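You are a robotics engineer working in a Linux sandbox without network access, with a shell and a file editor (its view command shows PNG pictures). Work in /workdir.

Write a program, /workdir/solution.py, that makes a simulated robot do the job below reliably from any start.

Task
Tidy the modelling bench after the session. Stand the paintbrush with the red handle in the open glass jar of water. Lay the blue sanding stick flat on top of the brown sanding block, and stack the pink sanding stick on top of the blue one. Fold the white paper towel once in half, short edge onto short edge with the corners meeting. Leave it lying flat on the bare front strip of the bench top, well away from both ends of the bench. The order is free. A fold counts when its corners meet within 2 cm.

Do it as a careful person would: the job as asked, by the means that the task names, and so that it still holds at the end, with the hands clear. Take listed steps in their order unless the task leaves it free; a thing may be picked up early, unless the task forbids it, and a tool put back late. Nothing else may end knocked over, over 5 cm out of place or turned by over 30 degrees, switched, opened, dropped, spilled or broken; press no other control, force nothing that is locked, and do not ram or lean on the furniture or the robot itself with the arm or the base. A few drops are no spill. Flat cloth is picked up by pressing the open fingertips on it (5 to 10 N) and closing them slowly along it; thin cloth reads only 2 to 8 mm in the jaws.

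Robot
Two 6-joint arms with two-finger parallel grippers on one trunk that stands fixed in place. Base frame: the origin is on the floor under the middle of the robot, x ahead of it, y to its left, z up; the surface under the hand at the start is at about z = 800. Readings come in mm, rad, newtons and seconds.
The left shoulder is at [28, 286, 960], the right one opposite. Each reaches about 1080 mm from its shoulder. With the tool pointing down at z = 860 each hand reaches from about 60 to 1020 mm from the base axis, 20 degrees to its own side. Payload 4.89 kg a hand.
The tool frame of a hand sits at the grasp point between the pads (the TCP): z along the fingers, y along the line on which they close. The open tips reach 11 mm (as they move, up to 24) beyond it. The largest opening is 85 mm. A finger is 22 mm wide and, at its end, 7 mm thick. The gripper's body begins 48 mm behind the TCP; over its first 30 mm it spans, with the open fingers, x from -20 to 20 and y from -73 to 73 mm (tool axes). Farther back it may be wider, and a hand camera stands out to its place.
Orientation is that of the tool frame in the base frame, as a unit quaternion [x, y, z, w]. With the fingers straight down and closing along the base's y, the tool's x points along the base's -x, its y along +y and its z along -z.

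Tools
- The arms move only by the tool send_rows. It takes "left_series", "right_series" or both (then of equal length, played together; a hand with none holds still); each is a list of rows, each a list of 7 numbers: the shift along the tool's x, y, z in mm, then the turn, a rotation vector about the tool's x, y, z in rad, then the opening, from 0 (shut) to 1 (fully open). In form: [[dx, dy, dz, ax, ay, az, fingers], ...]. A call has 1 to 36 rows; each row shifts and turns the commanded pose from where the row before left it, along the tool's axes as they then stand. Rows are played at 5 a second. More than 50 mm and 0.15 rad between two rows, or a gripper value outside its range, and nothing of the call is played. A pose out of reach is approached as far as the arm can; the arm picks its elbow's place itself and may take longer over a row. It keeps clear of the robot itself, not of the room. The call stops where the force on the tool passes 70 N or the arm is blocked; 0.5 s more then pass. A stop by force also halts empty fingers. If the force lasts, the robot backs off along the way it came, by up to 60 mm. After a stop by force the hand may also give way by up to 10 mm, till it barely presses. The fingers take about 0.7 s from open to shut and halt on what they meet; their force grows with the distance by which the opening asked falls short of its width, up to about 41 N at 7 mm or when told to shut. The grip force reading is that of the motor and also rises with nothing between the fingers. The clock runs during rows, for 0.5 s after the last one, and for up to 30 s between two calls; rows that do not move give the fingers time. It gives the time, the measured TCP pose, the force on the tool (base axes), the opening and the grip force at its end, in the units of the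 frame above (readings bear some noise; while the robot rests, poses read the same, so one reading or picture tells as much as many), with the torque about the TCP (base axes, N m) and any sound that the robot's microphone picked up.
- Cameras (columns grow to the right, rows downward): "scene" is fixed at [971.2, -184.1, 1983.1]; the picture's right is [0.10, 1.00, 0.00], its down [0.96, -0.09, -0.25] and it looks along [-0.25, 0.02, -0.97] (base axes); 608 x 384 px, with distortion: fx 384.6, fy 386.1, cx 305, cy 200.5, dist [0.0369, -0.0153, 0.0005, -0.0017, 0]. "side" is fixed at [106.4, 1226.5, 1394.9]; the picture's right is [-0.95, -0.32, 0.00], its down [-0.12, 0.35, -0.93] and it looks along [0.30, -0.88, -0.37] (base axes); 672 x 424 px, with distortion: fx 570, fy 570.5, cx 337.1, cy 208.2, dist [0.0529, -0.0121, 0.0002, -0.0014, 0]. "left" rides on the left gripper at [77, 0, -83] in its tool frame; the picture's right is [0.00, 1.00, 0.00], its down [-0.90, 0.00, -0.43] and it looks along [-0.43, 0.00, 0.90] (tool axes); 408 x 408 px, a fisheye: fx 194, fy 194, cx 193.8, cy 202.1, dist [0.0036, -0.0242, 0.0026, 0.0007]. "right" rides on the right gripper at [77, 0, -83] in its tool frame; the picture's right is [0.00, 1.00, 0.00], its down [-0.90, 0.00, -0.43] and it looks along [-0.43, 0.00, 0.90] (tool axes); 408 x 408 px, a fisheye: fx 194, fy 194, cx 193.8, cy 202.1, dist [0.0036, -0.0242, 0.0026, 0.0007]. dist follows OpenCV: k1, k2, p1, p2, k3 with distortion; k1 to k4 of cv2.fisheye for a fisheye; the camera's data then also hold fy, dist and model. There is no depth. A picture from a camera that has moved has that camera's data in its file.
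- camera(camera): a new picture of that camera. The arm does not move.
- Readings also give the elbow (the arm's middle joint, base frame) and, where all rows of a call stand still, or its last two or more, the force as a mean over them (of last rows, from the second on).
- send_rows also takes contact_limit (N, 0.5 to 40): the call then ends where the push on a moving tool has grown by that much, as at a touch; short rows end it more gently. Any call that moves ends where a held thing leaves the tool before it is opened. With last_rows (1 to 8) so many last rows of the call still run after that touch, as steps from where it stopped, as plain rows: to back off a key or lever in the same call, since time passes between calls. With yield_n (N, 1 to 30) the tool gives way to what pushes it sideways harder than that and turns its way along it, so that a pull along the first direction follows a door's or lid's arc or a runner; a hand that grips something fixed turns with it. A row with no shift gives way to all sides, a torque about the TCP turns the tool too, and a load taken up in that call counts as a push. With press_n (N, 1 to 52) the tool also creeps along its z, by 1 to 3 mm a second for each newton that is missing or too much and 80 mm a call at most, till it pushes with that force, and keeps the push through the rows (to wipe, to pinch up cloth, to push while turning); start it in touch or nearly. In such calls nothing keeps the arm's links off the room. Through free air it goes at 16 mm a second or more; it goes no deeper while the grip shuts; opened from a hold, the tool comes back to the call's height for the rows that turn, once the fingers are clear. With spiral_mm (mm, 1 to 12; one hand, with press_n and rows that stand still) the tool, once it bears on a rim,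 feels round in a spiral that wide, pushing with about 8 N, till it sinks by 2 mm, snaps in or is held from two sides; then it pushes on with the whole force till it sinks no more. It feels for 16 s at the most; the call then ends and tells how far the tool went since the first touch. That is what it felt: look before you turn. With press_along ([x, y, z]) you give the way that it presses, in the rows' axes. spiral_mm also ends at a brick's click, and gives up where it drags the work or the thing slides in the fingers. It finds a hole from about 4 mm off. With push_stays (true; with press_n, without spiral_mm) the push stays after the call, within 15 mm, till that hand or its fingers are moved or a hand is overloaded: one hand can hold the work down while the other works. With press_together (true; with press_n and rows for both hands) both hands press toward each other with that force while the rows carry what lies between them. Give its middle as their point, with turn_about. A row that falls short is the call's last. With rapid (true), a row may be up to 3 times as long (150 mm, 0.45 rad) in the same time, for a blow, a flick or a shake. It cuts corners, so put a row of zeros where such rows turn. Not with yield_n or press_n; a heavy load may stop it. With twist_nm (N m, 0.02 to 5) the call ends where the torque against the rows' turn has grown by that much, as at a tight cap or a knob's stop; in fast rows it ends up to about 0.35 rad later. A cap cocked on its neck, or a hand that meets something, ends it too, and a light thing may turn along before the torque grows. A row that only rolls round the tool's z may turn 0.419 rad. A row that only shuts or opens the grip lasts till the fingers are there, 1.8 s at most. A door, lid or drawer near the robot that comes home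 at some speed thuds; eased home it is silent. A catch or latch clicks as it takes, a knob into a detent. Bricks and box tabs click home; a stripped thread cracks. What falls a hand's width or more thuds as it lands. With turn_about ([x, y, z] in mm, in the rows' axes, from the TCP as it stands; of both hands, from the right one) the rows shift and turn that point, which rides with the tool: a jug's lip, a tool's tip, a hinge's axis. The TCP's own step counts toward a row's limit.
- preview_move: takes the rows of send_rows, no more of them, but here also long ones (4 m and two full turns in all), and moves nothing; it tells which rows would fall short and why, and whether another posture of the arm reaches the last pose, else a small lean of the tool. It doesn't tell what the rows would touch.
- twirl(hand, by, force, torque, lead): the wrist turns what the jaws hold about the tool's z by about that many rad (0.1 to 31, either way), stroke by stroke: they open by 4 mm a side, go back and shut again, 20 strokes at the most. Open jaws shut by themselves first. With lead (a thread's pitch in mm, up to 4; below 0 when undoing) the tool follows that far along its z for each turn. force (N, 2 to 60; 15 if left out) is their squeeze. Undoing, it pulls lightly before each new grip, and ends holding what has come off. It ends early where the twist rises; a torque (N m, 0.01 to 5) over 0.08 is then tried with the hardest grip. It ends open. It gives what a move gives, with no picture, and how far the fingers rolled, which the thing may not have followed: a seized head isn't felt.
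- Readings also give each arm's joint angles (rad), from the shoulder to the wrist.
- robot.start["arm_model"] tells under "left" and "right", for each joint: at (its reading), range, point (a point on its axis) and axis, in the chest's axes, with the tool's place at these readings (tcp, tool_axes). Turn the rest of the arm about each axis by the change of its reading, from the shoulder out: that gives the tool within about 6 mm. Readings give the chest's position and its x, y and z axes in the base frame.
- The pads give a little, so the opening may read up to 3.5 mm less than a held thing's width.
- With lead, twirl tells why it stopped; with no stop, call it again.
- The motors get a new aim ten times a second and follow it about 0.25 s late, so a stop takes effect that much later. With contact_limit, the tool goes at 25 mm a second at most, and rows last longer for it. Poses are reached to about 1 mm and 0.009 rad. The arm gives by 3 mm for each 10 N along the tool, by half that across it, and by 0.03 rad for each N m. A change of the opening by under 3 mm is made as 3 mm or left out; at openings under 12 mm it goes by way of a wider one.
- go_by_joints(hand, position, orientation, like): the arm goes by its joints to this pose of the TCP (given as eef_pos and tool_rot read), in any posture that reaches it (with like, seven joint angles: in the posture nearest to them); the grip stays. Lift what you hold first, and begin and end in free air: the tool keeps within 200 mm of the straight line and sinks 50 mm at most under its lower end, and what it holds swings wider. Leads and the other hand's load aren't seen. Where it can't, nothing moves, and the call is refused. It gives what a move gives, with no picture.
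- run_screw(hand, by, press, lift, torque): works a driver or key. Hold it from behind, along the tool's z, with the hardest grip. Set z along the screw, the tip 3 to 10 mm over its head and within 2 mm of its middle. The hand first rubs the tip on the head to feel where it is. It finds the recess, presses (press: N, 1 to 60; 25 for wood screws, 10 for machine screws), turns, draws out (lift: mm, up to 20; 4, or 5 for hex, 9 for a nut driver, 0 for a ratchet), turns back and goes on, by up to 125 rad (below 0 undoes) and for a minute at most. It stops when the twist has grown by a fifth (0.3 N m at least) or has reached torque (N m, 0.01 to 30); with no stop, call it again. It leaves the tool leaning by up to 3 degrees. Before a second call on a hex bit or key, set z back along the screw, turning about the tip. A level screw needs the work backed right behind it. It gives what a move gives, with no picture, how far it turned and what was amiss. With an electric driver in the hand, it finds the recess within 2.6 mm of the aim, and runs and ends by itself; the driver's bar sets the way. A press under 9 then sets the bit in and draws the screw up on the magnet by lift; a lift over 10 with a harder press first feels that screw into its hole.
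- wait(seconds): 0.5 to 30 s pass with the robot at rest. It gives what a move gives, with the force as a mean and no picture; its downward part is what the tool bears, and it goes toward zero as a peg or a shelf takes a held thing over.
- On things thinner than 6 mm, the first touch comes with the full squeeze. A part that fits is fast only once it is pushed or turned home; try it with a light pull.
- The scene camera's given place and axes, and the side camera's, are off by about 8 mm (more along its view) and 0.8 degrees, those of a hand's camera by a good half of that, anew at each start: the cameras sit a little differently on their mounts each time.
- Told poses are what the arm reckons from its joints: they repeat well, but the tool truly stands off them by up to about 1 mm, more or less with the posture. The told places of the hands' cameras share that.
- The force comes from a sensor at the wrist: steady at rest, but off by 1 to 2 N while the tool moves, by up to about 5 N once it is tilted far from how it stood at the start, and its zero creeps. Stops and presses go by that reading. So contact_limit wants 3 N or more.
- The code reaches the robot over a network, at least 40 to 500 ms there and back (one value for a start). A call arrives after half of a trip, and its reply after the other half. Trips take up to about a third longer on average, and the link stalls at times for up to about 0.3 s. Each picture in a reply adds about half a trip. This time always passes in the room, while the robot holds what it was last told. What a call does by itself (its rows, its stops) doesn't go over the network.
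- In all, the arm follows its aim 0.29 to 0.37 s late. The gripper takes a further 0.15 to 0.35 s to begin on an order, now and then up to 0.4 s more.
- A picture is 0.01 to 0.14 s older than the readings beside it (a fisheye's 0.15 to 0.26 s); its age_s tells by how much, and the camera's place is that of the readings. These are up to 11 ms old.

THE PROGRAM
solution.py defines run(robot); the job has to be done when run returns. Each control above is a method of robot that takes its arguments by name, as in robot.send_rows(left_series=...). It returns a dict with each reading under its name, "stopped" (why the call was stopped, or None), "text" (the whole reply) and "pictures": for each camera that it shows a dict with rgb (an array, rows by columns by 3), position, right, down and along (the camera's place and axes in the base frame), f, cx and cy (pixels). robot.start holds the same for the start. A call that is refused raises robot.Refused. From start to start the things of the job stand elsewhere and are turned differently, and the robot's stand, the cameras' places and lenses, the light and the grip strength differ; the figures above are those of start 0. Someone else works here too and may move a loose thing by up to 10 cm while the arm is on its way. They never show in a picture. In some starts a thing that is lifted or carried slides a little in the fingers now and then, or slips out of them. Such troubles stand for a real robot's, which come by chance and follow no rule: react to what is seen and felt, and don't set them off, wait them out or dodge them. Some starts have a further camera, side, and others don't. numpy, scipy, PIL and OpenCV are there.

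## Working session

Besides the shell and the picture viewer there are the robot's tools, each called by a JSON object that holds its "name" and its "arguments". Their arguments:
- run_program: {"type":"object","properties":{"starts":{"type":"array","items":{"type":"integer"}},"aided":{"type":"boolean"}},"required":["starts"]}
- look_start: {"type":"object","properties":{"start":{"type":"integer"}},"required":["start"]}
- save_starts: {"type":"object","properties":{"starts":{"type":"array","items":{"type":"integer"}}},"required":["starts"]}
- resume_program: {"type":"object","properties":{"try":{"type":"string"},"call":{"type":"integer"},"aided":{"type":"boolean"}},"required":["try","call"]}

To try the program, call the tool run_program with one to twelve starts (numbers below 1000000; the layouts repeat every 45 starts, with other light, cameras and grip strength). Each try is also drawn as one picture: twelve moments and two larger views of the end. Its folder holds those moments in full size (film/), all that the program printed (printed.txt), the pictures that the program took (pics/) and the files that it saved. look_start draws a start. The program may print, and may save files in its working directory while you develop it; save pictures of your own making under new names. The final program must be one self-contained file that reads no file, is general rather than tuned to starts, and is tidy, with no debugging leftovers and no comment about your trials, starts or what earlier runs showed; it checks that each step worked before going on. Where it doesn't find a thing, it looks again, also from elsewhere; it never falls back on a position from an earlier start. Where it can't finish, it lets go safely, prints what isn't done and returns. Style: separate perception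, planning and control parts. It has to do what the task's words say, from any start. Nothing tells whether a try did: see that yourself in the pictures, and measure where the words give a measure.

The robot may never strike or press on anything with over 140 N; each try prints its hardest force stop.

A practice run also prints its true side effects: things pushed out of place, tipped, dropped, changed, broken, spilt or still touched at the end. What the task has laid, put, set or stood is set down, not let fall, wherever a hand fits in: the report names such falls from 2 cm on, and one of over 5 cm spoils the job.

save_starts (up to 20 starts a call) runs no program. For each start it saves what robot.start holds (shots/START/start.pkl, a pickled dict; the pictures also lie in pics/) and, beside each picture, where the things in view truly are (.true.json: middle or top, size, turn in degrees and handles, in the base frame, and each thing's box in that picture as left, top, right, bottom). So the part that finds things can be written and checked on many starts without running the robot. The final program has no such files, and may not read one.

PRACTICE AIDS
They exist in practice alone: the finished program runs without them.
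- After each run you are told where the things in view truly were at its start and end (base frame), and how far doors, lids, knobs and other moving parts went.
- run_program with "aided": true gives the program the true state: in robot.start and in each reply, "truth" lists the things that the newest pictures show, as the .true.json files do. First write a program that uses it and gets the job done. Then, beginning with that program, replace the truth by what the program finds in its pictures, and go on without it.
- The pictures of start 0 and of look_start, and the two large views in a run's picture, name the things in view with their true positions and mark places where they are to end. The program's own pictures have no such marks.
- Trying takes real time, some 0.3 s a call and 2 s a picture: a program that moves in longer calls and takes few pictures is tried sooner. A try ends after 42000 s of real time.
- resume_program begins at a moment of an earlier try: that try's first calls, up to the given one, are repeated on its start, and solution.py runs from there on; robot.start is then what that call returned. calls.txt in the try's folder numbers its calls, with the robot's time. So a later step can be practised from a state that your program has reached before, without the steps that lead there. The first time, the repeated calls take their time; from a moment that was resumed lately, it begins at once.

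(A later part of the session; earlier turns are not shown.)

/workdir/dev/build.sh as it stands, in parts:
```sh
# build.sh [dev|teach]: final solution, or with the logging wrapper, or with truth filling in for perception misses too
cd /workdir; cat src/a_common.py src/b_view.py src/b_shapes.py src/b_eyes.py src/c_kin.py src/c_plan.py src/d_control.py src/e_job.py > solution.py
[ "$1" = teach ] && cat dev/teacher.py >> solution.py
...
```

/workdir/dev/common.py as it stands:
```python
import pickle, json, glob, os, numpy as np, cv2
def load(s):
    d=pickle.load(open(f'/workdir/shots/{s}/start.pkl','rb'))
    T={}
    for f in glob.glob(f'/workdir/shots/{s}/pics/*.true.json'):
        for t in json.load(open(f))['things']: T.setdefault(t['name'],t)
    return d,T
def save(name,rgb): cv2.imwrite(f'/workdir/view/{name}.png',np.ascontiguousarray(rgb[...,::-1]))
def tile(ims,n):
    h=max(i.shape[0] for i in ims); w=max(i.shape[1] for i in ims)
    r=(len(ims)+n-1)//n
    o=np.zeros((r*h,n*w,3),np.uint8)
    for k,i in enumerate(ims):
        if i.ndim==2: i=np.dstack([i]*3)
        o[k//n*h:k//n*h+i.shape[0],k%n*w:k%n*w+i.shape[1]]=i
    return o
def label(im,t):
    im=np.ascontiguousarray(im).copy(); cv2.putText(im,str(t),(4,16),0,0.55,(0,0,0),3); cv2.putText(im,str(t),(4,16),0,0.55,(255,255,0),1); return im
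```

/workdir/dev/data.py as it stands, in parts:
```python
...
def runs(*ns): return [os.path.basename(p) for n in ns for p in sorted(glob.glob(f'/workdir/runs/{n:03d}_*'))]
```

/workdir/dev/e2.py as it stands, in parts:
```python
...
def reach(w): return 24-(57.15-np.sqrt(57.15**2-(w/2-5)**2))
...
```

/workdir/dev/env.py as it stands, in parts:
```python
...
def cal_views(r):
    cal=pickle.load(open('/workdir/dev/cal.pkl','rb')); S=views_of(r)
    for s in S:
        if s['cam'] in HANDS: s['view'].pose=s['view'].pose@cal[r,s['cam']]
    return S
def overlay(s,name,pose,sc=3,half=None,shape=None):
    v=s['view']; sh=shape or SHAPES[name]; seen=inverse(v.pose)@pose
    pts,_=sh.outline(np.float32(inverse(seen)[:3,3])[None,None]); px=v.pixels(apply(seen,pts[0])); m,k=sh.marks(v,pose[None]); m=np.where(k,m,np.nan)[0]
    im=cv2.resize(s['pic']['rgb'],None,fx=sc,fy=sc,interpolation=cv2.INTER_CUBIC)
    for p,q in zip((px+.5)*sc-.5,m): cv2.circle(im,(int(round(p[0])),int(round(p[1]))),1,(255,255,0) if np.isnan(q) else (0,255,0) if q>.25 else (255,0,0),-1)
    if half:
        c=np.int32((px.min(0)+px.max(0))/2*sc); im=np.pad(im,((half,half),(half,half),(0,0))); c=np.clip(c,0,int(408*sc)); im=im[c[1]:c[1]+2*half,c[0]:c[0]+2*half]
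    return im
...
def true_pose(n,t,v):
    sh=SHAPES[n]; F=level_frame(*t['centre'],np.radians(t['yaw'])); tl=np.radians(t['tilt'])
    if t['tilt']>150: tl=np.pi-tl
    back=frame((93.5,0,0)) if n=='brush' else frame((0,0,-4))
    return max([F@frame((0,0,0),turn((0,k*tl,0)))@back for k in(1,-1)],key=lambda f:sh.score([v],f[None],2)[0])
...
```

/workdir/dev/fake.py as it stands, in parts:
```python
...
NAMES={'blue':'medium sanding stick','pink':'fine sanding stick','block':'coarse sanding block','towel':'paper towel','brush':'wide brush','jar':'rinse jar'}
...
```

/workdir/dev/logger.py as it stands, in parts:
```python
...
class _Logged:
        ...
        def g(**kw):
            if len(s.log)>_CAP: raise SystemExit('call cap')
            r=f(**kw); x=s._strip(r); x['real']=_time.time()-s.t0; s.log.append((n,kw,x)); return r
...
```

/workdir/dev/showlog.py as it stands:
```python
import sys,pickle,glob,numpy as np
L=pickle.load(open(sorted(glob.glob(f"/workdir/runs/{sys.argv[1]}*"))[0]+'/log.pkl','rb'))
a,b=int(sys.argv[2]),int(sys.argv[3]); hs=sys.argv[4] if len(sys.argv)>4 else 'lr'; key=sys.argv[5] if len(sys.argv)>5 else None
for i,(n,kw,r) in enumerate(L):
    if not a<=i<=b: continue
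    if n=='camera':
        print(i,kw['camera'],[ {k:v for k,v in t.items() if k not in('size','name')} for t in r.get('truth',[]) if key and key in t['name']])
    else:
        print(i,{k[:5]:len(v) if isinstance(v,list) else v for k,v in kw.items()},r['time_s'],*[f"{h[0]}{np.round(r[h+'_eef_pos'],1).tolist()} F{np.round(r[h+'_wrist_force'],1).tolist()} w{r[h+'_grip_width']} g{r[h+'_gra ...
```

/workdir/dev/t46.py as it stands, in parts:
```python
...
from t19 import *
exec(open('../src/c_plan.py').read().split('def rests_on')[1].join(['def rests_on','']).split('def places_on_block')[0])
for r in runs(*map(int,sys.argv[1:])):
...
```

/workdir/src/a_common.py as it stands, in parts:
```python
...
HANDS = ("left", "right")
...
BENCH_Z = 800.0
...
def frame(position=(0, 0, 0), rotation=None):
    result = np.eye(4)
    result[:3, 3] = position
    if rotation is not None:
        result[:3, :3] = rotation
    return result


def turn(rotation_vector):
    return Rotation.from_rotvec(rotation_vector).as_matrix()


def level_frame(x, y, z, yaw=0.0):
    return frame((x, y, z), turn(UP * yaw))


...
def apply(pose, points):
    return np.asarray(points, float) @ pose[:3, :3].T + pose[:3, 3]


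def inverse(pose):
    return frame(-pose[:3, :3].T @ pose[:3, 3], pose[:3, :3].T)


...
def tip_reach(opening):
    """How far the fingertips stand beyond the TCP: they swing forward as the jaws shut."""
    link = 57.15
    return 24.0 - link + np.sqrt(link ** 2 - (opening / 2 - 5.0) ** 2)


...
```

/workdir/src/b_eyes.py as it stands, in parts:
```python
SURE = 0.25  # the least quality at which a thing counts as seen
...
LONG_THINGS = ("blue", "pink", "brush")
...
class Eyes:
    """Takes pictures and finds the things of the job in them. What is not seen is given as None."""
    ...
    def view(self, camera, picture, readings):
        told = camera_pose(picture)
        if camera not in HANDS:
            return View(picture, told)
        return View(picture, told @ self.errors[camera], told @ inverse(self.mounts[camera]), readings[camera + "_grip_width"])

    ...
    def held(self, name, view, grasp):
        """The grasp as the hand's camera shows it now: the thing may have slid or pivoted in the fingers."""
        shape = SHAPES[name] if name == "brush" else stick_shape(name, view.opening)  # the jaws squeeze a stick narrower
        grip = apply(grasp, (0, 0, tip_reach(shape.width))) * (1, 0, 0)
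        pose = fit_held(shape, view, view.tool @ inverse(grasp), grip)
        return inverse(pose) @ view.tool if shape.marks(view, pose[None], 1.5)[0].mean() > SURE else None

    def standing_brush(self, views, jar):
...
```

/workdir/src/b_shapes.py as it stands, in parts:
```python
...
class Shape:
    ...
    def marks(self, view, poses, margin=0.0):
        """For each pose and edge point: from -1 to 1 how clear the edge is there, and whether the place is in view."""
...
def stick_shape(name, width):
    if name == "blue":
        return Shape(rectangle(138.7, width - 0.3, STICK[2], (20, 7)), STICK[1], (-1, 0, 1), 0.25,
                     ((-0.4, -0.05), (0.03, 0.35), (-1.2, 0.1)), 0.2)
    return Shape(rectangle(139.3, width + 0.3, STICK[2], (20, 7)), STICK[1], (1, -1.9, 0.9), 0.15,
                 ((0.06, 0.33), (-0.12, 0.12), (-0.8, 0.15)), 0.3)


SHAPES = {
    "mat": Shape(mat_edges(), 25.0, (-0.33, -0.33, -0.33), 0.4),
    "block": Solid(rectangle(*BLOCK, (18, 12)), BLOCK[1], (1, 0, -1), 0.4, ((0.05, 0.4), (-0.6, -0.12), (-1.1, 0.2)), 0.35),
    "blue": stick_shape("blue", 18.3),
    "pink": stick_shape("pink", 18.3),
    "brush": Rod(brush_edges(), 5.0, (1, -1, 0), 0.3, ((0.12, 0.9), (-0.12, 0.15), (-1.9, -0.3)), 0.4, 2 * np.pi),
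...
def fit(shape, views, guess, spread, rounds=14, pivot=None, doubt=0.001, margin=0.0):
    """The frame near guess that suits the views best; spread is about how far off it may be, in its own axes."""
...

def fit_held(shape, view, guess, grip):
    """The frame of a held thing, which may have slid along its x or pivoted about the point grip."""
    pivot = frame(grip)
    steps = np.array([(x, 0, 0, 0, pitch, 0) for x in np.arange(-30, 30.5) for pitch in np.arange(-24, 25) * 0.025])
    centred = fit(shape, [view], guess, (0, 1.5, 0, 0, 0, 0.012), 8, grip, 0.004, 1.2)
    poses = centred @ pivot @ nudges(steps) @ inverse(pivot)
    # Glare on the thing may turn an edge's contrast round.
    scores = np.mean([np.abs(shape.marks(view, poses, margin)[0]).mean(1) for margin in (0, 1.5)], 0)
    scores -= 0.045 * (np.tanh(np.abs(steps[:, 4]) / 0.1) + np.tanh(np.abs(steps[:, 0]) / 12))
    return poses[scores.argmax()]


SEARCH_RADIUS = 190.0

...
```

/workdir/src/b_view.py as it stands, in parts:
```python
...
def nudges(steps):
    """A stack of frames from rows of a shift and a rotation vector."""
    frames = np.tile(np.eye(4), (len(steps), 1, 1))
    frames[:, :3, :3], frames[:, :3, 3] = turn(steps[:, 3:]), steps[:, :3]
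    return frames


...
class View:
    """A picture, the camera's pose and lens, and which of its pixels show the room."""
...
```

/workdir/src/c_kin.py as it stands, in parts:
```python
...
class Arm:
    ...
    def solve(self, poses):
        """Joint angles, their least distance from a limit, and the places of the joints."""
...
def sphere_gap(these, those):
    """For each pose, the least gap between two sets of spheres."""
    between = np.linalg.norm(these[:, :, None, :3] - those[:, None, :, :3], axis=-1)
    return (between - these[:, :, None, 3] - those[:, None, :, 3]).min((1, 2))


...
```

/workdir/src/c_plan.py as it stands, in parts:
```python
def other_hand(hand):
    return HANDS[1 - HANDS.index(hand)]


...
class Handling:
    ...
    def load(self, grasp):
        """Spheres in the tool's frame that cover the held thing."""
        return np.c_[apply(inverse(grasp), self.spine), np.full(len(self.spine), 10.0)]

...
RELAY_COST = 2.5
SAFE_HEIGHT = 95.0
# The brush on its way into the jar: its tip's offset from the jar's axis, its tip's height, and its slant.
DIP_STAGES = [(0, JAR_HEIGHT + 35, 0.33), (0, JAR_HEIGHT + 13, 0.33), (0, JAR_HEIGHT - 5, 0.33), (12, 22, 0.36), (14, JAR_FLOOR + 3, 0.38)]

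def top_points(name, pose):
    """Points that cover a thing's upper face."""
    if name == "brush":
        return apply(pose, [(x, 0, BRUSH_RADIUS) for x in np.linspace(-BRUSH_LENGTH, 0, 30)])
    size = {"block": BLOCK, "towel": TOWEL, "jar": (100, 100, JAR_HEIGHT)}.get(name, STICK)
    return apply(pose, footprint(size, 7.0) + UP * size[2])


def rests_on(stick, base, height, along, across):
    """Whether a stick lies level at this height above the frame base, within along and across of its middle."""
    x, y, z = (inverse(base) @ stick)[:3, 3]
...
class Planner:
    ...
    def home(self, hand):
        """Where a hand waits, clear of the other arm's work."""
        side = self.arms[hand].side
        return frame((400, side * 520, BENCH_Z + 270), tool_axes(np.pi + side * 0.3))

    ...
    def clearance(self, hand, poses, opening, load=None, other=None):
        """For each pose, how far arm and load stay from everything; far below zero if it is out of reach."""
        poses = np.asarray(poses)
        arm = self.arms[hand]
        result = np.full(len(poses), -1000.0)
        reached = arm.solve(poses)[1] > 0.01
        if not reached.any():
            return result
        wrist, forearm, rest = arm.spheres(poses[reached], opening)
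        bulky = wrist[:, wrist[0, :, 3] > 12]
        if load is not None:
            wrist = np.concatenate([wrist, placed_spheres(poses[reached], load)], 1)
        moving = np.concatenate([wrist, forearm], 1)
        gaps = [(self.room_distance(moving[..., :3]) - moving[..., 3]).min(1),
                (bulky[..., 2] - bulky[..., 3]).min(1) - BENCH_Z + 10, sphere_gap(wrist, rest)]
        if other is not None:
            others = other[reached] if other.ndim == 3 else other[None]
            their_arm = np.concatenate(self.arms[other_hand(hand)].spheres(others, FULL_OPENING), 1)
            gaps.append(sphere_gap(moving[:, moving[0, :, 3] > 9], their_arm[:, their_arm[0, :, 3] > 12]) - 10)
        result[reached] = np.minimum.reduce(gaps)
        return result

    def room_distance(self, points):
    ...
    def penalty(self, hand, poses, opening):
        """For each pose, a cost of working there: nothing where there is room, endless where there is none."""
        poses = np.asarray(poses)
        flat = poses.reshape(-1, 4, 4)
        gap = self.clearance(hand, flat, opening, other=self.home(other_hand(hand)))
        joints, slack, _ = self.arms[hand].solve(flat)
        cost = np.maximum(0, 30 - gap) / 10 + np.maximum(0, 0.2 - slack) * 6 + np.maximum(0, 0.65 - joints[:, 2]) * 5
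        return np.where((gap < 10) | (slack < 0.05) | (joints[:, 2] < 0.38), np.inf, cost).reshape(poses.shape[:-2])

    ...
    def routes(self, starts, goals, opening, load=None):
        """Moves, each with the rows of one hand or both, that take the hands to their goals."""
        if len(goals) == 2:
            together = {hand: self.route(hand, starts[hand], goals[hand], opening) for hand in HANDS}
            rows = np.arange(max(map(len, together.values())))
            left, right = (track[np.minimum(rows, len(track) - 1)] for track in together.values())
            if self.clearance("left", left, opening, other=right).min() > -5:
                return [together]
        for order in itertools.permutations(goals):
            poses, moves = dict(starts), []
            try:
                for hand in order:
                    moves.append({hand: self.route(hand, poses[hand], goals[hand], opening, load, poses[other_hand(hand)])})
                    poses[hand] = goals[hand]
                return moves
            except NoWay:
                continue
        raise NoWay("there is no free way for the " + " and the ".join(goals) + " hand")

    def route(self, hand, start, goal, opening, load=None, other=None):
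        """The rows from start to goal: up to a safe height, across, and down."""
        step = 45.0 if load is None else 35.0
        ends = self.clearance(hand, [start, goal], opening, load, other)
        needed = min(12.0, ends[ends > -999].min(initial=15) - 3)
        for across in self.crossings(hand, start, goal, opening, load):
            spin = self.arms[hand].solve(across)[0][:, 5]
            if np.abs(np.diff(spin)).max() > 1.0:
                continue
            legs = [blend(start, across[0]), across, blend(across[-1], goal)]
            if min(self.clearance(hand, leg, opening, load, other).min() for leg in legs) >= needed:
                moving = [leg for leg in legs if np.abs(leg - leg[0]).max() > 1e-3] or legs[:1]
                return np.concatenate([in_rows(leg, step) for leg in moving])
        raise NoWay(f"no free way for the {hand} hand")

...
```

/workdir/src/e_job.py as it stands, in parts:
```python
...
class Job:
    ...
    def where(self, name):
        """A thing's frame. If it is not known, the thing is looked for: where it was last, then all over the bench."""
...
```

```bash
cd /workdir; python - <<'E'
def sub(f,a,b):
    s=open(f).read(); assert s.count(a)==1,(f,a,s.count(a)); open(f,'w').write(s.replace(a,b))
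f='src/c_plan.py'
sub(f,'''        """For each pose, how far arm and load stay from everything; far below zero if it is out of reach."""
        poses = np.asarray(poses)
        arm = self.arms[hand]
        result = np.full(len(poses), -1000.0)
        reached = arm.solve(poses)[1] > 0.01
        if not reached.any():
            return result
''','''        """For each pose, how far arm and load stay from the room and from the other arm; far below zero out of reach."""
        poses = np.asarray(poses)
        arm = self.arms[hand]
        reached = arm.solve(poses)[1] > 0.01
        result = np.outer(np.where(reached, 1, -1), (1000.0, 1000.0))
        if not reached.any():
            return result
''')
sub(f,'''        gaps = [(self.room_distance(moving[..., :3]) - moving[..., 3]).min(1),
                (bulky[..., 2] - bulky[..., 3]).min(1) - BENCH_Z + 10, sphere_gap(wrist, rest)]
''','''        result[reached, 0] = np.minimum.reduce([(self.room_distance(moving[..., :3]) - moving[..., 3]).min(1),
                                                (bulky[..., 2] - bulky[..., 3]).min(1) - BENCH_Z + 10, sphere_gap(wrist, rest)])
''')
sub(f,'''            gaps.append(sphere_gap(moving[:, moving[0, :, 3] > 9], their_arm[:, their_arm[0, :, 3] > 12]) - 10)
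        result[reached] = np.minimum.reduce(gaps)
''','''            result[reached, 1] = sphere_gap(moving[:, moving[0, :, 3] > 9], their_arm[:, their_arm[0, :, 3] > 12]) - 10
''')
sub(f,"gap = self.clearance(hand, flat, opening, other=self.home(other_hand(hand)))","gap = self.clearance(hand, flat, opening, other=self.home(other_hand(hand))).min(1)")
sub(f,'''            if self.clearance("left", left, opening, other=right).min() > -5:
''','''            if self.clearance("left", left, opening, other=right)[:, 1].min() > TIGHTEST:
''')
sub(f,'''        ends = self.clearance(hand, [start, goal], opening, load, other)
        needed = min(12.0, ends[ends > -999].min(initial=15) - 3)
''','''        at_start, at_goal = self.clearance(hand, [start, goal], opening, load, other)
        needed = np.clip(np.minimum(at_start, np.maximum(at_goal, TIGHTEST)), -100, 15) - 3
''')
sub(f,'''            if min(self.clearance(hand, leg, opening, load, other).min() for leg in legs) >= needed:
''','''            if all(np.all(self.clearance(hand, leg, opening, load, other) >= needed) for leg in legs):
''')
sub(f,'''SAFE_HEIGHT = 95.0
''','''SAFE_HEIGHT = 95.0
TIGHTEST = -5.0  # the least clearance at a goal; clearances are reckoned with a margin
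''')
E
grep -n "clearance" src/*.py | cut -c1-140; cd dev; cat fake.py | head -70; python - <<'E'
from t19 import *
for r,a,b in(('023_start1078',112,136),):
  for s in cal_views(r):
    if a<s['i']<b:
        print(s['i'],s['cam'],*[f"{n} {s['fresh'][NAMES[n]]['centre']} y{s['fresh'][NAMES[n]]['yaw']} t{s['fresh'][NAMES[n]].get('tilt')}" for n in('blue','pink') if NAMES[n] in s['fresh']], 'tilt %.2f'%np.arccos(-s['view'].tool[2,2]), np.round(s['view'].tool[:3,3]),s['state'][s['cam']+'_grip_width'])
E
```

```text
src/c_plan.py:49:TIGHTEST = -5.0  # the least clearance at a goal; clearances are reckoned with a margin
src/c_plan.py:141:    def clearance(self, hand, poses, opening, load=None, other=None):
src/c_plan.py:180:        gap = self.clearance(hand, flat, opening, other=self.home(other_hand(hand))).min(1)
src/c_plan.py:197:            if self.clearance("left", left, opening, other=right)[:, 1].min() > TIGHTEST:
src/c_plan.py:213:        at_start, at_goal = self.clearance(hand, [start, goal], opening, load, other)
src/c_plan.py:220:            if all(np.all(self.clearance(hand, leg, opening, load, other) >= needed) for leg in legs):
# kinematic stand-in for the robot with true places instead of perception: checks the job's plans offline
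import sys,time,copy,io,contextlib,traceback
from common import load
exec(''.join(open(f'../src/{f}.py').read() for f in ['a_common','b_view','b_shapes','b_eyes','c_kin','c_plan','d_control','e_job']))
NAMES={'blue':'medium sanding stick','pink':'fine sanding stick','block':'coarse sanding block','towel':'paper towel','brush':'wide brush','jar':'rinse jar'}
def true_frame(name,t):
    if name=='towel':
        c=np.array(t['own_corners']); e=c[1]-c[0]+c[2]-c[3]; m=c.mean(0)
        return level_frame(m[0],m[1],800,np.arctan2(e[1],e[0]))
    f=level_frame(*t['centre'],np.radians(t['yaw']))
    if name=='brush': return f@frame((BRUSH_LENGTH/2,0,0))
    return raised(f,-t['size'][2]/2)
class Eyes:
    def __init__(s,r): s.r=r
    def view(s,*a): return None
    def look(s,c,*a):
        s.r.pics+=1; import types; return types.SimpleNamespace(tool=s.r.P.get(c))
    def rough_bench(s,v): return s.r.B
    def calibrate(s,v,b): s.bench=b
    def track(s,n,v,g): return s.search(n,v) if g is None else min([s.r.F[n],s.r.F[n]@level_frame(0,0,0,np.pi*(n!='brush'))],key=lambda f:abs(wrap(yaw_of(f)-yaw_of(g))))
    def search(s,n,v,a=None):
        if n=='towel' and s.r.folded: return None
        if n=='blue' and stacked(s.r.F['pink'],s.r.F['blue']): return None
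        return s.r.F[n]
    def brush(s,v,a,j): return s.r.F['brush']
    def held(s,n,v,g): return g
    def standing_brush(s,v,j): return s.r.F['brush'] if stands(s.r.F['brush']) else None
    def folded_towel(s,v,g): return g if s.r.folded else None
class Fake:
    class Refused(Exception): pass
    def __init__(s,n):
        d,T=load(n); s.st=dict(d); s.F={k:true_frame(k,T[v]) for k,v in NAMES.items()}; s.B=level_frame(*T['bench front']['top']); s.held={}; s.rows=0; s.pics=0; s.folded=False; s.takes=[]
        s.P={h:tool_pose(d,h) for h in HANDS}; s.start=s.reply()
    def reply(s,stopped=None):
        for h in HANDS:
            s.st[h+'_eef_pos']=s.P[h][:3,3].copy(); s.st[h+'_tool_rot']=Rotation.from_matrix(s.P[h][:3,:3]).as_quat()
        s.st['stopped']=stopped; return dict(s.st)
    def touching(s,h):
        if h not in s.held:
            w=s.st[h+'_grip_width']; return apply(s.P[h],[(x,0,tip_reach(w)) for x in(-11,11)])[:,2].min()<800
        n=s.held[h][0]; f=s.F[n]
        if n=='brush': return f[2,3]<(804 if not stands(f) else 806.5)
        floor=800
        if apart(f,s.F['block'])<30: floor=832+8*(n=='pink' and apart(f,s.F['blue'])<20)
        return f[2,3]<floor
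    def send_rows(s,**kw):
        if 'press_n' in kw:
            s.folded=True
            for h in HANDS: s.st[h+'_grip_width']=max(kw[h+'_series'][-1][6]*85,1.5)
            return s.reply()
        s.rows+=max(len(kw.get(h+'_series',[])) for h in HANDS)+3
        for h in HANDS:
            for r in kw.get(h+'_series',[]):
                assert np.linalg.norm(r[:3])<=50 and np.linalg.norm(r[3:6])<=.15,r
                s.P[h]=s.P[h]@frame(r[:3],turn(r[3:6])); w=r[6]*85
                if h in s.held: s.F[s.held[h][0]]=s.P[h]@s.held[h][1]
                if 'contact_limit' in kw and s.touching(h): return s.reply('as much as was asked')
                if w<18 and h not in s.held and len(kw)==1:
                    for n in LONG_THINGS:
                        if np.linalg.norm(apply(s.F[n],SHAPES[n].middle)-s.P[h][:3,3])<55: s.held[h]=(n,inverse(s.P[h])@s.F[n]); s.takes.append(n[:2]+h[0].upper())
                if w>19.5 and h in s.held: del s.held[h]
                s.st[h+'_grip_width']=max(w,HANDLINGS[s.held[h][0]].width-1) if h in s.held else max(w,1.5)
        return s.reply()
if __name__=='__main__':
  for n in map(int,sys.argv[1:]):
    f=Fake(n); t=time.time(); o=io.StringIO()
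    with contextlib.redirect_stdout(o):
        try: run(f)
        except Exception as e: print('FATAL',traceback.format_exc()[-600:])
    print(n,'%.1fs sim %ds pics %d'%(time.time()-t,f.rows/5,f.pics),' '.join(f.takes),' | '.join(o.getvalue().splitlines())[:700],flush=True)
113 right blue [859.0, -152.0, 836.0] y-10.0 t0 pink [516.0, 423.0, 804.0] y108.0 t0 tilt 0.45 [520. 413. 848.] 43.3
119 right blue [859.0, -152.0, 836.0] y-10.0 t0 pink [516.0, 423.0, 834.0] y108.0 t0 tilt 0.45 [519. 412. 859.] 15.9
122 right blue [859.0, -152.0, 836.0] y-10.0 t0 pink [819.0, -186.0, 893.0] y-10.0 t10 tilt 0.42 [ 809. -184.  924.] 15.9
124 right blue [859.0, -152.0, 836.0] y-10.0 t0 pink [848.0, -149.0, 863.0] y-10.0 t12 tilt 0.38 [ 840. -147.  894.] 15.9
130 right blue [863.0, -153.0, 836.0] y-10.0 t0 pink [851.0, -150.0, 844.0] y-10.0 t0 tilt 0.35 [ 842. -149.  942.] 59.9
132 right blue [863.0, -153.0, 836.0] y-10.0 t0 pink [851.0, -150.0, 844.0] y-10.0 t0 tilt 0.25 [ 872. -139.  993.] 82.9
134 right blue [863.0, -153.0, 836.0] y-10.0 t0 pink [851.0, -150.0, 844.0] y-10.0 t0 tilt 0.25 [ 872. -165.  993.] 82.9
```

```bash
cd /workdir/dev; cat > t39.py <<'E'
from t19 import *
ims=[]
for r,n,calls in (('023_start1078','pink',(119,122,124)),):
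    S={s['i']:s for s in cal_views(r)}; sh=SHAPES[n]; g=None
    for i in calls:
        i=min(S,key=lambda k:abs(k-i)); s=S[i]; v=s['view']; t=s['truth'][NAMES[n]]; T=true_pose(n,t,v)
        if g is None: g=inverse(T)@v.tool; g0=g; print('grasp',np.round(g[:3,3],1),np.round(g[:3,:3],2).tolist())
        G0=v.tool@inverse(g); sh=stick_shape(n,v.opening); G=fit_held(sh,v,G0,apply(g,(0,0,23))*(1,0,0)); g=inverse(G)@v.tool
        f=lambda X:(lambda d:(np.round(d[:3,3],1),np.round(Rotation.from_matrix(d[:3,:3]).as_rotvec()[1],2)))(g0@inverse(v.tool)@X)
        print(r,i,'fit',*f(G),'true',*f(T),'tool tilt %.2f'%np.arccos(-v.tool[2,2]),[round(float(sh.marks(v,X[None],1.5)[0].mean()),2) for X in(G,T)])
        ims.append(label(overlay(s,n,G,2,shape=sh)[150:700,250:550],f'{i} fit')); ims.append(label(overlay(s,n,T,2,shape=sh)[150:700,250:550],f'{i} true'))
save('sheet',tile(ims,6))
E
python t39.py; python showlog.py 023_start1078 118 130 r | cut -c1-170
```

```text
grasp [-11.    0.3  28.9] [[0.9, -0.0, 0.44], [-0.0, -1.0, 0.0], [0.44, -0.0, -0.9]]
023_start1078 119 fit [-1.  -0.1  0. ] -0.02 true [ 0.  0. -0.] 0.0 tool tilt 0.45 [0.78, 0.75]
023_start1078 122 fit [-5.   0.1 -0.1] -0.05 true [-0.6 -0.3 -6.1] 0.15 tool tilt 0.42 [0.74, 0.75]
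023_start1078 124 fit [-7.  -0.1 -0.4] -0.1 true [-1.1 -0.4 -5.5] 0.14 tool tilt 0.38 [0.74, 0.71]
118 {'right': 5} 318.2 r[519.2, 412.1, 858.7] F[-0.5, -0.8, -1.9] w15.9 g16.0  
119 right []
120 {'right': 36} 327.4 r[807.7, -145.1, 930.8] F[-0.2, 0.5, -0.6] w15.9 g15.9  
121 {'right': 4} 329.3 r[808.4, -184.3, 924.2] F[-1.5, 0.4, -0.5] w15.9 g15.8  
122 right []
123 {'right': 5} 332.1 r[839.3, -147.2, 893.8] F[-1.0, 0.5, -1.0] w15.9 g16.4  
124 right []
125 {'right': 3} 334.6 r[841.7, -148.0, 882.6] F[-0.9, 1.0, 0.8] w15.9 g16.1  
126 {'right': 12, 'conta': 3.5} 337.3 r[841.6, -147.9, 872.1] F[-0.5, 0.4, 1.2] w15.9 g16.3 stopped in row 9 (right hand): the force on the tool changed by as muc 
127 {'right': 4, 'conta': 6.0} 339.4 r[841.4, -147.7, 871.9] F[-0.2, 0.3, 1.9] w15.9 g16.2 stopped in row 4 (right hand): the force on the tool changed by as muc 
128 {'right': 1} 341.1 r[841.4, -147.7, 870.8] F[-0.6, 0.7, -0.3] w34.4 g0.1  
129 {'right': 5} 343.2 r[841.7, -149.0, 941.4] F[-0.6, 1.0, -1.4] w59.9 g0.0  
130 right []
```

View /workdir/view/sheet.png

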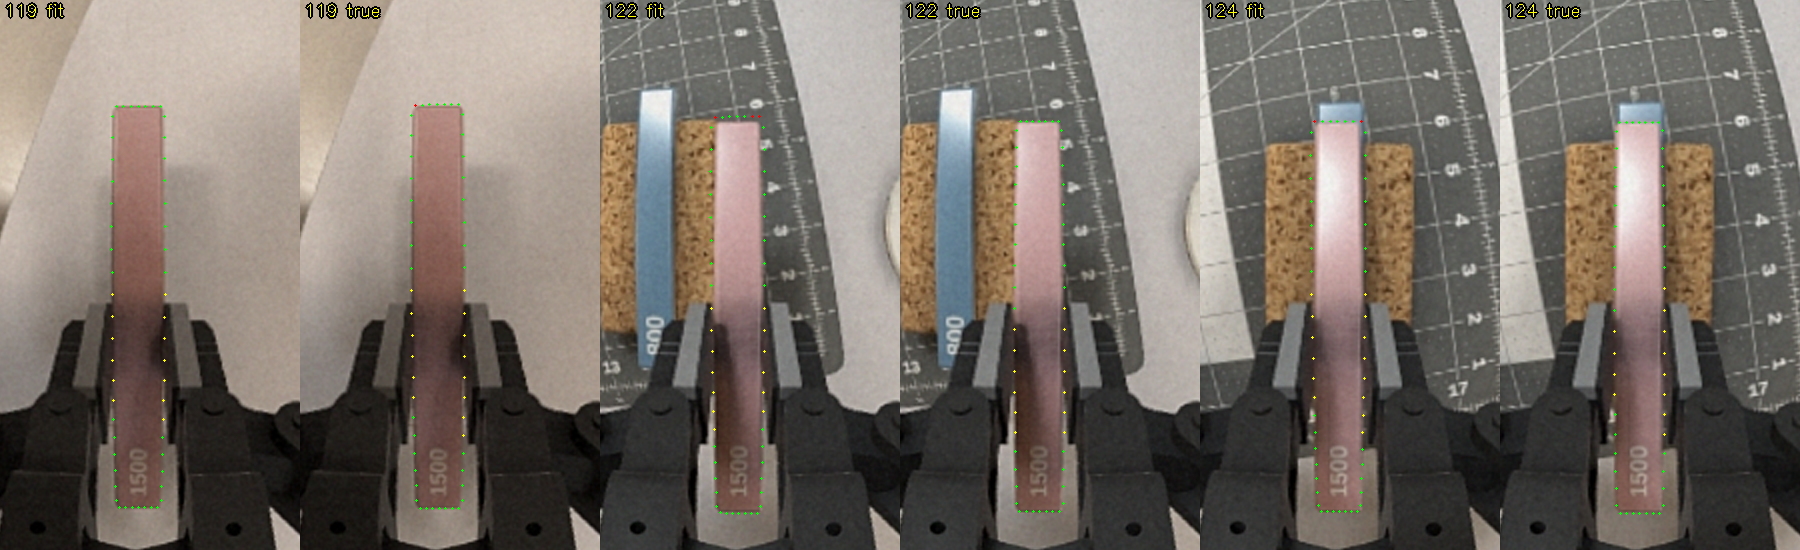

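```bash
cd /workdir/dev; cat > t47.py <<'E'
# sequences of held views with true poses -> seqs.pkl ; lists the real slips
from t19 import *
seqs=[]
for r in runs(12,19,20,21,22,23):
    cur=None
    for s in cal_views(r):
        c=s['cam']
        if c not in HANDS: continue
        w=s['state'][c+'_grip_width']; v=s['view']; hit=None
        if 4<w<21:
            n0=[n for n in LONG_THINGS if (n=='brush')==(w<10) and NAMES[n] in s['fresh']]
            n0=sorted(n0,key=lambda n:np.linalg.norm(np.array(s['fresh'][NAMES[n]]['centre'])-apply(v.tool,(0,0,23))))
            if n0 and np.linalg.norm(np.array(s['fresh'][NAMES[n0[0]]]['centre'])-apply(v.tool,(0,0,23)))<50: hit=n0[0]
        if hit is None: cur=None; continue
        t=s['fresh'][NAMES[hit]]
        if cur is None or cur['n']!=hit: cur=dict(r=r[4:],n=hit,V=[]); seqs.append(cur)
        F=level_frame(*t['centre'],np.radians(t['yaw'])); tl=np.radians(t['tilt']); tl=np.pi-tl if t['tilt']>120 else tl
        back=frame((93.5,0,0)) if hit=='brush' else frame((0,0,-4)); sh=SHAPES[hit] if hit=='brush' else stick_shape(hit,w)
        T=max([F@frame((0,0,0),turn((0,k*tl,0)))@back for k in(1,-1)],key=lambda f:np.abs(sh.marks(v,f[None],2)[0]).mean())
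        if hit!='brush' and (inverse(v.tool)@T)[0,0]<0: T=T@level_frame(0,0,0,np.pi)
        cur['V'].append((s['i'],s['pic'],v.pose,v.tool,w,T))
pickle.dump(seqs,open('seqs.pkl','wb')); print(len(seqs),sum(q['n']=='brush' for q in seqs))
for q in seqs:
    g0=inverse(q['V'][0][5])@q['V'][0][3]; grip=apply(g0,(0,0,23)); o=[]
    for i,pic,pose,tool,w,T in q['V'][1:]:
        d=g0@inverse(tool)@T; m=apply(d,grip)-grip; p=Rotation.from_matrix(d[:3,:3]).as_rotvec()
        if np.linalg.norm(m)>2.6 or abs(p[1])>.05: o.append(f"{i}: d{np.round(m,1)} p{p[1]:.2f}")
    if o: print(q['r'],q['n'],'tip',np.round(grip,1),'lean %.2f'%np.arccos(-g0[2,2]),*o)
E
python t47.py
```

```text
152 51
start0 brush tip [-1.087e+02 -1.000e-01  7.700e+00] lean 0.10 102: d[3.5 0.1 5.9] p0.41 104: d[ 3.6 -0.3  5.9] p0.42
start10 brush tip [-110.1    0.5    7.4] lean 0.03 81: d[ 1.6 -0.   5.6] p0.34 83: d[ 2.1 -0.1  6.1] p0.34
start2 brush tip [-110.1    0.9    8.2] lean 0.13 105: d[3.3 0.9 5.6] p0.45 107: d[3.7 0.5 5.8] p0.45
start28 brush tip [-110.1   -0.9    6.5] lean 0.03 83: d[1.6 0.7 4.7] p0.34 85: d[1.4 0.9 4.6] p0.33
start3 blue tip [ 0.6 -0.1  6.3] lean 0.45 25: d[ 0.9  1.7 -1.8] p0.00
start3 brush tip [-108.4    0.2    6.8] lean 0.05 82: d[2.1 0.2 3.3] p0.35 84: d[1.9 0.  3.8] p0.36
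start5 brush tip [-108.7    0.8    7.1] lean 0.10 82: d[ 3.5 -0.3  5.5] p0.42 84: d[3.3 0.  5.3] p0.42
start1 blue tip [ 0.6 -1.8  3.1] lean 0.15 25: d[-0.3 -0.2 -4.8] p0.00 27: d[-0.8 -0.6 -4.9] p0.03
start1 brush tip [-110.3    0.2    7.5] lean 0.08 88: d[ 1.9 -1.2  6. ] p0.40 90: d[ 2.4 -0.4  6.4] p0.40
start11 blue tip [-18.7  -0.7   6.6] lean 0.45 25: d[ 0.2  0.3 -1.9] p0.12 27: d[ 0.  -0.  -1.9] p0.12
start11 brush tip [-108.4   -0.5    7. ] lean 0.03 108: d[ 1.8 -0.6  3.9] p0.33 110: d[ 2.1 -0.2  3.9] p0.34
start13 blue tip [-0.1  0.4  2.2] lean 0.00 25: d[ 0.2  0.4 -3.3] p0.01
start13 blue tip [2.  0.2 2.2] lean 0.01 44: d[ 1.  -0.4 -2.6] p-0.00
start14 blue tip [ 1.4 -0.8  2.1] lean 0.01 45: d[ 0.7 -1.3  0.3] p0.06
start7 blue tip [-1.9 -1.   7.5] lean 0.45 25: d[-1.1 -0.3 -6.5] p0.17 27: d[-1.1 -0.9 -6.1] p0.18
start7 brush tip [-108.2    0.7    6.1] lean 0.02 103: d[2.8 0.7 4.5] p0.34 105: d[2.7 0.6 4.2] p0.34
start1047 pink tip [-0.3 -0.3  3.8] lean 0.15 44: d[-0.3 -0.3 -4.4] p0.04 46: d[ 0.2  0.7 -4.3] p0.03
start1047 brush tip [-108.9   -0.6    6.9] lean 0.10 83: d[ 3.8 -0.2  4.7] p0.42 85: d[3.5 0.1 5.1] p0.42
start1052 brush tip [-107.5    1.4    7.8] lean 0.06 105: d[3.4 0.9 4.7] p0.38 107: d[3.3 1.4 5.1] p0.36
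start1053 brush tip [-106.3    1.4    6.9] lean 0.10 101: d[2.2 2.5 4. ] p0.42 103: d[3.1 2.1 3.6] p0.40
start1055 blue tip [-17.9  -1.7   6.7] lean 0.44 26: d[-1.  -0.3 -1.8] p0.14 28: d[-0.5 -0.9 -1.3] p0.12
start1055 brush tip [-107.7   -1.1    7.3] lean 0.09 83: d[ 3.4 -0.8  4.6] p0.40 85: d[ 3.2 -0.8  4.6] p0.40
start1059 brush tip [-108.4    0.4    7.1] lean 0.10 82: d[3.9 0.5 4.1] p0.42 84: d[3.9 0.7 4.6] p0.42
start1062 brush tip [-108.8    1.1    8. ] lean 0.08 94: d[3.4 0.8 5.8] p0.39 96: d[3.5 0.8 6. ] p0.40
start1065 brush tip [-99.5   0.9  15.2] lean 0.87 125: d[18.7  0.2 -5.3] p1.37 127: d[18.8  0.4 -5.3] p1.38
start1066 brush tip [-106.2   -0.4    7.8] lean 0.07 82: d[ 4.2 -0.5  4. ] p0.37 84: d[ 4.4 -0.9  4.6] p0.37
start1067 brush tip [-108.7   -0.7    7.2] lean 0.07 141: d[ 3.  -0.6  5.4] p0.38 143: d[ 2.4 -0.3  5.1] p0.38
start1067 brush tip [-108.8   -0.4    7.5] lean 0.10 168: d[ 3.8 -0.8  6.1] p0.42 170: d[ 4.4 -0.5  5.6] p0.42
start1068 brush tip [-111.3   -1.     6.2] lean 0.02 141: d[ 0.6 -1.3  4.9] p0.32 143: d[ 0.7 -1.8  4.5] p0.32
start1068 brush tip [-110.     0.9    3.9] lean 0.40 168: d[1.  1.1 5.4] p0.42 170: d[1.1 1.1 5.8] p0.42
start1069 brush tip [-63.7   0.1 -10.6] lean 0.08 188: d[ 1.7 -1.1  8.4] p-0.28
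start1069 brush tip [-107.5    0.7    6.4] lean 0.11 206: d[ 23.8   0.5 -18.9] p-2.72 208: d[ 22.9   0.3 -18.4] p-2.72
start1070 blue tip [0.4 0.1 0.6] lean 0.00 35: d[ 1.1  0.4 -2.5] p0.01
start1070 pink tip [-0.5 -0.2  1.7] lean 0.01 87: d[-1.4  0.  -4.4] p-0.01
start1070 brush tip [-109.7   -0.9    7.5] lean 0.07 161: d[ 3.4 -0.4  5.9] p0.39 163: d[ 3.5 -1.1  5.6] p0.38
start1070 brush tip [-108.3   -0.2    7.6] lean 0.11 187: d[ 3.4 -0.3  6.2] p0.45 189: d[3.9 0.4 5.6] p0.44
start1071 pink tip [ 0.6 -0.2  5.8] lean 0.30 86: d[-0.5 -0.4 -3. ] p0.03 88: d[-0.3 -0.8 -2.8] p0.03
start1071 brush tip [-111.1    0.9    4.7] lean 0.10 146: d[4.8 0.5 6.1] p0.47 148: d[5.4 0.7 7. ] p0.47
start1072 brush tip [-107.2   -1.2    7.4] lean 0.07 149: d[ 2.8 -1.3  4.4] p0.37 151: d[ 2.6 -0.9  4.2] p0.37
start1073 brush tip [-110.2   -0.7    4.6] lean 0.40 146: d[ 28.9  -0.5 -16.2] p-2.73 148: d[ 28.9  -0.6 -16.2] p-2.73
start1074 brush tip [-1.079e+02  1.000e-01  6.200e+00] lean 0.07 162: d[1.9 0.5 4.6] p0.37 164: d[2.8 0.5 4.3] p0.37
start1075 brush tip [-108.     0.4    6.8] lean 0.09 166: d[3.6 1.  4.5] p0.39 168: d[3.3 0.  4.6] p0.39
start1068 pink tip [-0.3  1.1  2.9] lean 0.01 87: d[ 0.4  0.7 -3.2] p0.00 89: d[ 0.1  1.  -2.8] p-0.01
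start1068 brush tip [-109.9   -0.7    5.2] lean 0.00 146: d[ 0.8 -0.7  3.9] p0.30 148: d[ 1.  -1.3  3.5] p0.30 150: d[ 2.8 -0.3  5.6] p0.42 152: d[ 3.  -1.8  6. ] p0.42
start1068 brush tip [-109.     0.9    6.5] lean 0.06 172: d[1.8 0.1 4.3] p0.37 174: d[2.  0.  4.3] p0.37
start1069 brush tip [-108.8   -0.5    6.9] lean 0.08 168: d[ 2.7 -1.   5.8] p0.39 170: d[ 2.3 -0.2  5.3] p0.39 172: d[-2.5 -0.8 -6.1] p-0.39 174: d[ 5.3 -0.1  7. ] p0.55
start1069 brush tip [-107.7    0.4    7.2] lean 0.13 194: d[3.5 0.3 5.3] p0.44 196: d[3.5 0.1 5.3] p0.44
start1076 brush tip [-109.9   -0.3    7.5] lean 0.04 162: d[ 2.4 -0.9  4.8] p0.34 164: d[ 2.2 -1.4  4.3] p0.33 166: d[ 4.7 -0.5  7.2] p0.47 168: d[ 5.  -1.1  7.3] p0.47 170: d[ 4.6 -0.6  7.1] p0.47 172: d[ 5.5 -1.   7.5] p0.48
start1076 brush tip [-1.083e+02  1.000e-01  7.200e+00] lean 0.06 192: d[ 2.2 -0.7  4. ] p0.38 194: d[ 2.2 -0.6  3.7] p0.38
start1077 brush tip [-1.092e+02 -1.000e-01  6.200e+00] lean 0.00 145: d[ 1.4 -0.4  4. ] p0.30 147: d[ 1.3 -0.3  3.5] p0.30 149: d[ 3.3 -0.1  6.1] p0.40 151: d[ 2.5 -0.5  5.5] p0.40
start1077 brush tip [-108.1    1.3    6.9] lean 0.09 171: d[3.5 0.8 4.1] p0.40 173: d[4.2 0.9 4.5] p0.40
start1078 pink tip [-1.   0.4  8.3] lean 0.45 122: d[ 0.6 -0.4 -6.1] p0.15 124: d[ 0.  -0.4 -5.5] p0.14
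start1078 brush tip [-107.9    0.3    7.5] lean 0.09 181: d[4.2 0.7 5.1] p0.39 183: d[3.4 0.7 5. ] p0.39 185: d[-1.5 -0.4 -6.8] p-0.38 187: d[8.1 0.2 5.7] p0.58
start1078 brush tip [-105.8   -0.5    7.7] lean 0.10 207: d[ 5.1 -0.4  4.8] p0.42 209: d[ 5.  -0.7  4.3] p0.41
```

```bash
cd /workdir/dev; cat > t48.py <<'E'
from t19 import *
Q=[q for q in pickle.load(open('seqs.pkl','rb')) if q['n']!='brush']
X,Z,P=np.arange(-6,6.1),np.arange(-8,3.1),np.arange(-12,13)*.025
steps=np.array([(x,0,z,0,p,0) for x in X for z in Z for p in P]); out=[]
for q in Q:
    g0=inverse(q['V'][0][5])@q['V'][0][3]; grip=apply(g0,(0,0,23))*(1,0,0); pv=frame(grip)
    for i,pic,pose,tool,w,T in q['V']:
        v=View(pic,pose,tool,w); o={}
        for d in(0,.4):
            sh=stick_shape(q['n'],w+d); c=fit(sh,[v],tool@inverse(g0),(0,1.5,0,0,0,.012),8,grip,.004,1.2); poses=c@pv@nudges(steps)@inverse(pv)
            M=np.abs([sh.marks(v,poses,m)[0] for m in(0,1.5)]).mean(2); o[f'both{d}']=M.mean(0); o[f'sharp{d}']=M[0]
        ends=np.array([(-70,0,0,1),(70,0,0,1)]).T; E=(inverse(T)@poses@ends)
        out.append((q['r'],i,o,E[:,2],E[:,0].mean(1),np.abs((g0@inverse(tool)@T@ends)[2]).max()))
pickle.dump((steps,out),open('held_scores.pkl','wb'))
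E
cat > t49.py <<'E'
import pickle,numpy as np
steps,out=pickle.load(open('held_scores.pkl','rb')); x,z,p=np.abs(steps[:,[0,2,4]]).T; slip=np.array([o[5]>3.5 for o in out]); print(len(out),slip.sum())
for var in out[0][2]:
  for px,pz,pp in ((.01,.002,.02),(.01,.004,.03),(.02,.002,.03),(.02,.003,.015),(.005,.002,.03)):
    b=[(o[2][var]-px*x**1.5/2-pz*z*(1+2*(steps[:,2]>0))-pp*np.tanh(p/.1)).argmax() for o in out]
    tilt=np.array([abs(o[3][k,0]-o[3][k,1])/140 for o,k in zip(out,b)]); dz=np.array([abs(o[3][k].mean()) for o,k in zip(out,b)]); dx=np.array([abs(o[4][k]) for o,k in zip(out,b)])
    print(f'{var:9}',px,pz,pp,*[f"| tilt {np.percentile(tilt[m],(90,100)).round(2)} dz {np.percentile(dz[m],(90,100)).round(0)} dx {dx[m].max():.0f}" for m in(~slip,slip)])
E
time python t48.py; python t49.py
```

```text
260 18
both0     0.01 0.002 0.02 | tilt [0.05 0.11] dz [3. 8.] dx 2 | tilt [0.06 0.08] dz [3. 4.] dx 2
both0     0.01 0.004 0.03 | tilt [0.03 0.09] dz [2. 7.] dx 2 | tilt [0.08 0.09] dz [3. 4.] dx 2
both0     0.02 0.002 0.03 | tilt [0.03 0.11] dz [2. 8.] dx 2 | tilt [0.08 0.08] dz [3. 3.] dx 2
both0     0.02 0.003 0.015 | tilt [0.05 0.11] dz [2. 8.] dx 2 | tilt [0.08 0.08] dz [2. 3.] dx 2
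both0     0.005 0.002 0.03 | tilt [0.03 0.11] dz [2. 8.] dx 3 | tilt [0.08 0.16] dz [3. 4.] dx 4
sharp0    0.01 0.002 0.02 | tilt [0.05 0.11] dz [4. 8.] dx 2 | tilt [0.08 0.1 ] dz [3. 4.] dx 2
sharp0    0.01 0.004 0.03 | tilt [0.03 0.11] dz [2. 8.] dx 2 | tilt [0.08 0.09] dz [2. 4.] dx 2
sharp0    0.02 0.002 0.03 | tilt [0.05 0.11] dz [3. 8.] dx 2 | tilt [0.08 0.08] dz [2. 4.] dx 2
sharp0    0.02 0.003 0.015 | tilt [0.05 0.11] dz [3. 8.] dx 2 | tilt [0.06 0.08] dz [3. 4.] dx 2
sharp0    0.005 0.002 0.03 | tilt [0.05 0.11] dz [4. 8.] dx 3 | tilt [0.12 0.16] dz [3. 4.] dx 4
both0.4   0.01 0.002 0.02 | tilt [0.06 0.12] dz [4. 8.] dx 3 | tilt [0.07 0.08] dz [3. 4.] dx 2
both0.4   0.01 0.004 0.03 | tilt [0.04 0.11] dz [2. 8.] dx 3 | tilt [0.06 0.08] dz [2. 4.] dx 2
both0.4   0.02 0.002 0.03 | tilt [0.05 0.11] dz [3. 8.] dx 2 | tilt [0.08 0.08] dz [3. 4.] dx 2
both0.4   0.02 0.003 0.015 | tilt [0.05 0.11] dz [4. 8.] dx 2 | tilt [0.08 0.08] dz [3. 4.] dx 2
both0.4   0.005 0.002 0.03 | tilt [0.05 0.12] dz [4. 8.] dx 3 | tilt [0.08 0.14] dz [3. 4.] dx 4
sharp0.4  0.01 0.002 0.02 | tilt [0.07 0.14] dz [5. 9.] dx 2 | tilt [0.06 0.08] dz [3. 4.] dx 2
sharp0.4  0.01 0.004 0.03 | tilt [0.05 0.11] dz [4. 8.] dx 2 | tilt [0.08 0.09] dz [3. 4.] dx 2
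sharp0.4  0.02 0.002 0.03 | tilt [0.05 0.12] dz [5. 9.] dx 2 | tilt [0.06 0.08] dz [3. 4.] dx 2
sharp0.4  0.02 0.003 0.015 | tilt [0.07 0.14] dz [5. 9.] dx 2 | tilt [0.06 0.08] dz [3. 4.] dx 2
sharp0.4  0.005 0.002 0.03 | tilt [0.07 0.12] dz [5. 9.] dx 3 | tilt [0.09 0.12] dz [3. 4.] dx 4
real	0m42.184s
user	0m35.620s
sys	0m5.883s
```

```bash
cd /workdir; python - <<'E'
def sub(f,a,b):
    s=open(f).read(); assert s.count(a)==1,(f,a,s.count(a)); open(f,'w').write(s.replace(a,b))
s=open('src/b_shapes.py').read(); a=s.index('def fit_held'); b=s.index('SEARCH_RADIUS = ')
s=s[:a]+'''def fit_held(shape, view, guess, grip, slide, sink, pitch):
    """The frame of a held thing, which may have slid along its x, sunk, and pivoted about the point grip by this much."""
    pivot = frame(grip)
    steps = np.array([(x, 0, -z, 0, angle, 0) for x in range(-slide, slide + 1) for z in range(sink + 1)
                      for angle in np.arange(-pitch, pitch + 0.01, 0.025)])
    centred = fit(shape, [view], guess, (0, 1.5, 0, 0, 0, 0.012), 8, grip, 0.004, 1.2) @ pivot
    poses = centred @ nudges(steps) @ inverse(pivot)
    # Glare on the thing may turn an edge's contrast round.
    scores = np.mean([np.abs(shape.marks(view, poses, margin)[0]).mean(1) for margin in (0, 1.5)], 0)
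    scores -= np.tanh(np.abs(steps[:, (0, 2, 4)]) / (12, 10, 0.1)).sum(1) * 0.04
    best = steps[scores.argmax()]
    # How far it has sunk shows only faintly; that is left to the touch as it is set down.
    return centred @ nudges(best[None] * (1, 1, 0, 1, 1, 1))[0] @ inverse(pivot), shape.marks(view, poses[[scores.argmax()]], 1.5)[0].mean()


'''+s[b:]
open('src/b_shapes.py','w').write(s)
sub('src/b_eyes.py','''        shape = SHAPES[name] if name == "brush" else stick_shape(name, view.opening)  # the jaws squeeze a stick narrower
        grip = apply(grasp, (0, 0, tip_reach(shape.width))) * (1, 0, 0)
        pose = fit_held(shape, view, view.tool @ inverse(grasp), grip)
        return inverse(pose) @ view.tool if shape.marks(view, pose[None], 1.5)[0].mean() > SURE else None
''','''        if name == "brush":
            shape, slips = SHAPES[name], (30, 0, 0.6)
        else:  # a stick is carried level, and the jaws squeeze it narrower
            shape, slips = stick_shape(name, view.opening), (2, 7, 0.35)
        grip = apply(grasp, (0, 0, tip_reach(shape.width))) * (1, 0, 0)
        pose, clearness = fit_held(shape, view, view.tool @ inverse(grasp), grip, *slips)
        return inverse(pose) @ view.tool if clearness > SURE else None
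''')
E
cd dev; cat > t50.py <<'E'
# Eyes.held along whole carries
from t19 import *
Q=[q for q in pickle.load(open('seqs.pkl','rb')) if q['n']!='brush']; e=Eyes.__new__(Eyes); R=[]
for q in Q:
    g=g0=inverse(q['V'][0][5])@q['V'][0][3]
    for i,pic,pose,tool,w,T in q['V']:
        g2=e.held(q['n'],View(pic,pose,tool,w),g)
        if g2 is None: print('none',q['r'],i); continue
        g=g2; d=inverse(T)@tool@inverse(g); tp=Rotation.from_matrix((g0@inverse(tool)@T)[:3,:3]).as_rotvec()[1]; ep=Rotation.from_matrix(d[:3,:3]).as_rotvec()[1]
        R.append((abs(ep),abs(d[0,3]),abs(d[1,3]),abs(tp)))
        if abs(ep)>.07: print(q['r'],i,'true pitch %.2f err %.2f'%(tp,ep))
print(np.percentile(R,(50,90,98,100),0).round(2))
E
python t50.py; sh build.sh; (python fake.py $(seq 0 22) > f1.txt 2>&1 &) ; python fake.py $(seq 23 44) > f2.txt 2>&1; sleep 6; cat f1.txt f2.txt | grep -v "[RL] The bench is tidy" | cut -c1-250
```

```text
start11 25 true pitch 0.12 err 0.08
start11 27 true pitch 0.12 err 0.08
[[0.   0.44 0.46 0.  ]
 [0.03 1.16 1.2  0.02]
 [0.05 1.8  1.9  0.12]
 [0.08 2.   2.58 0.18]]
```

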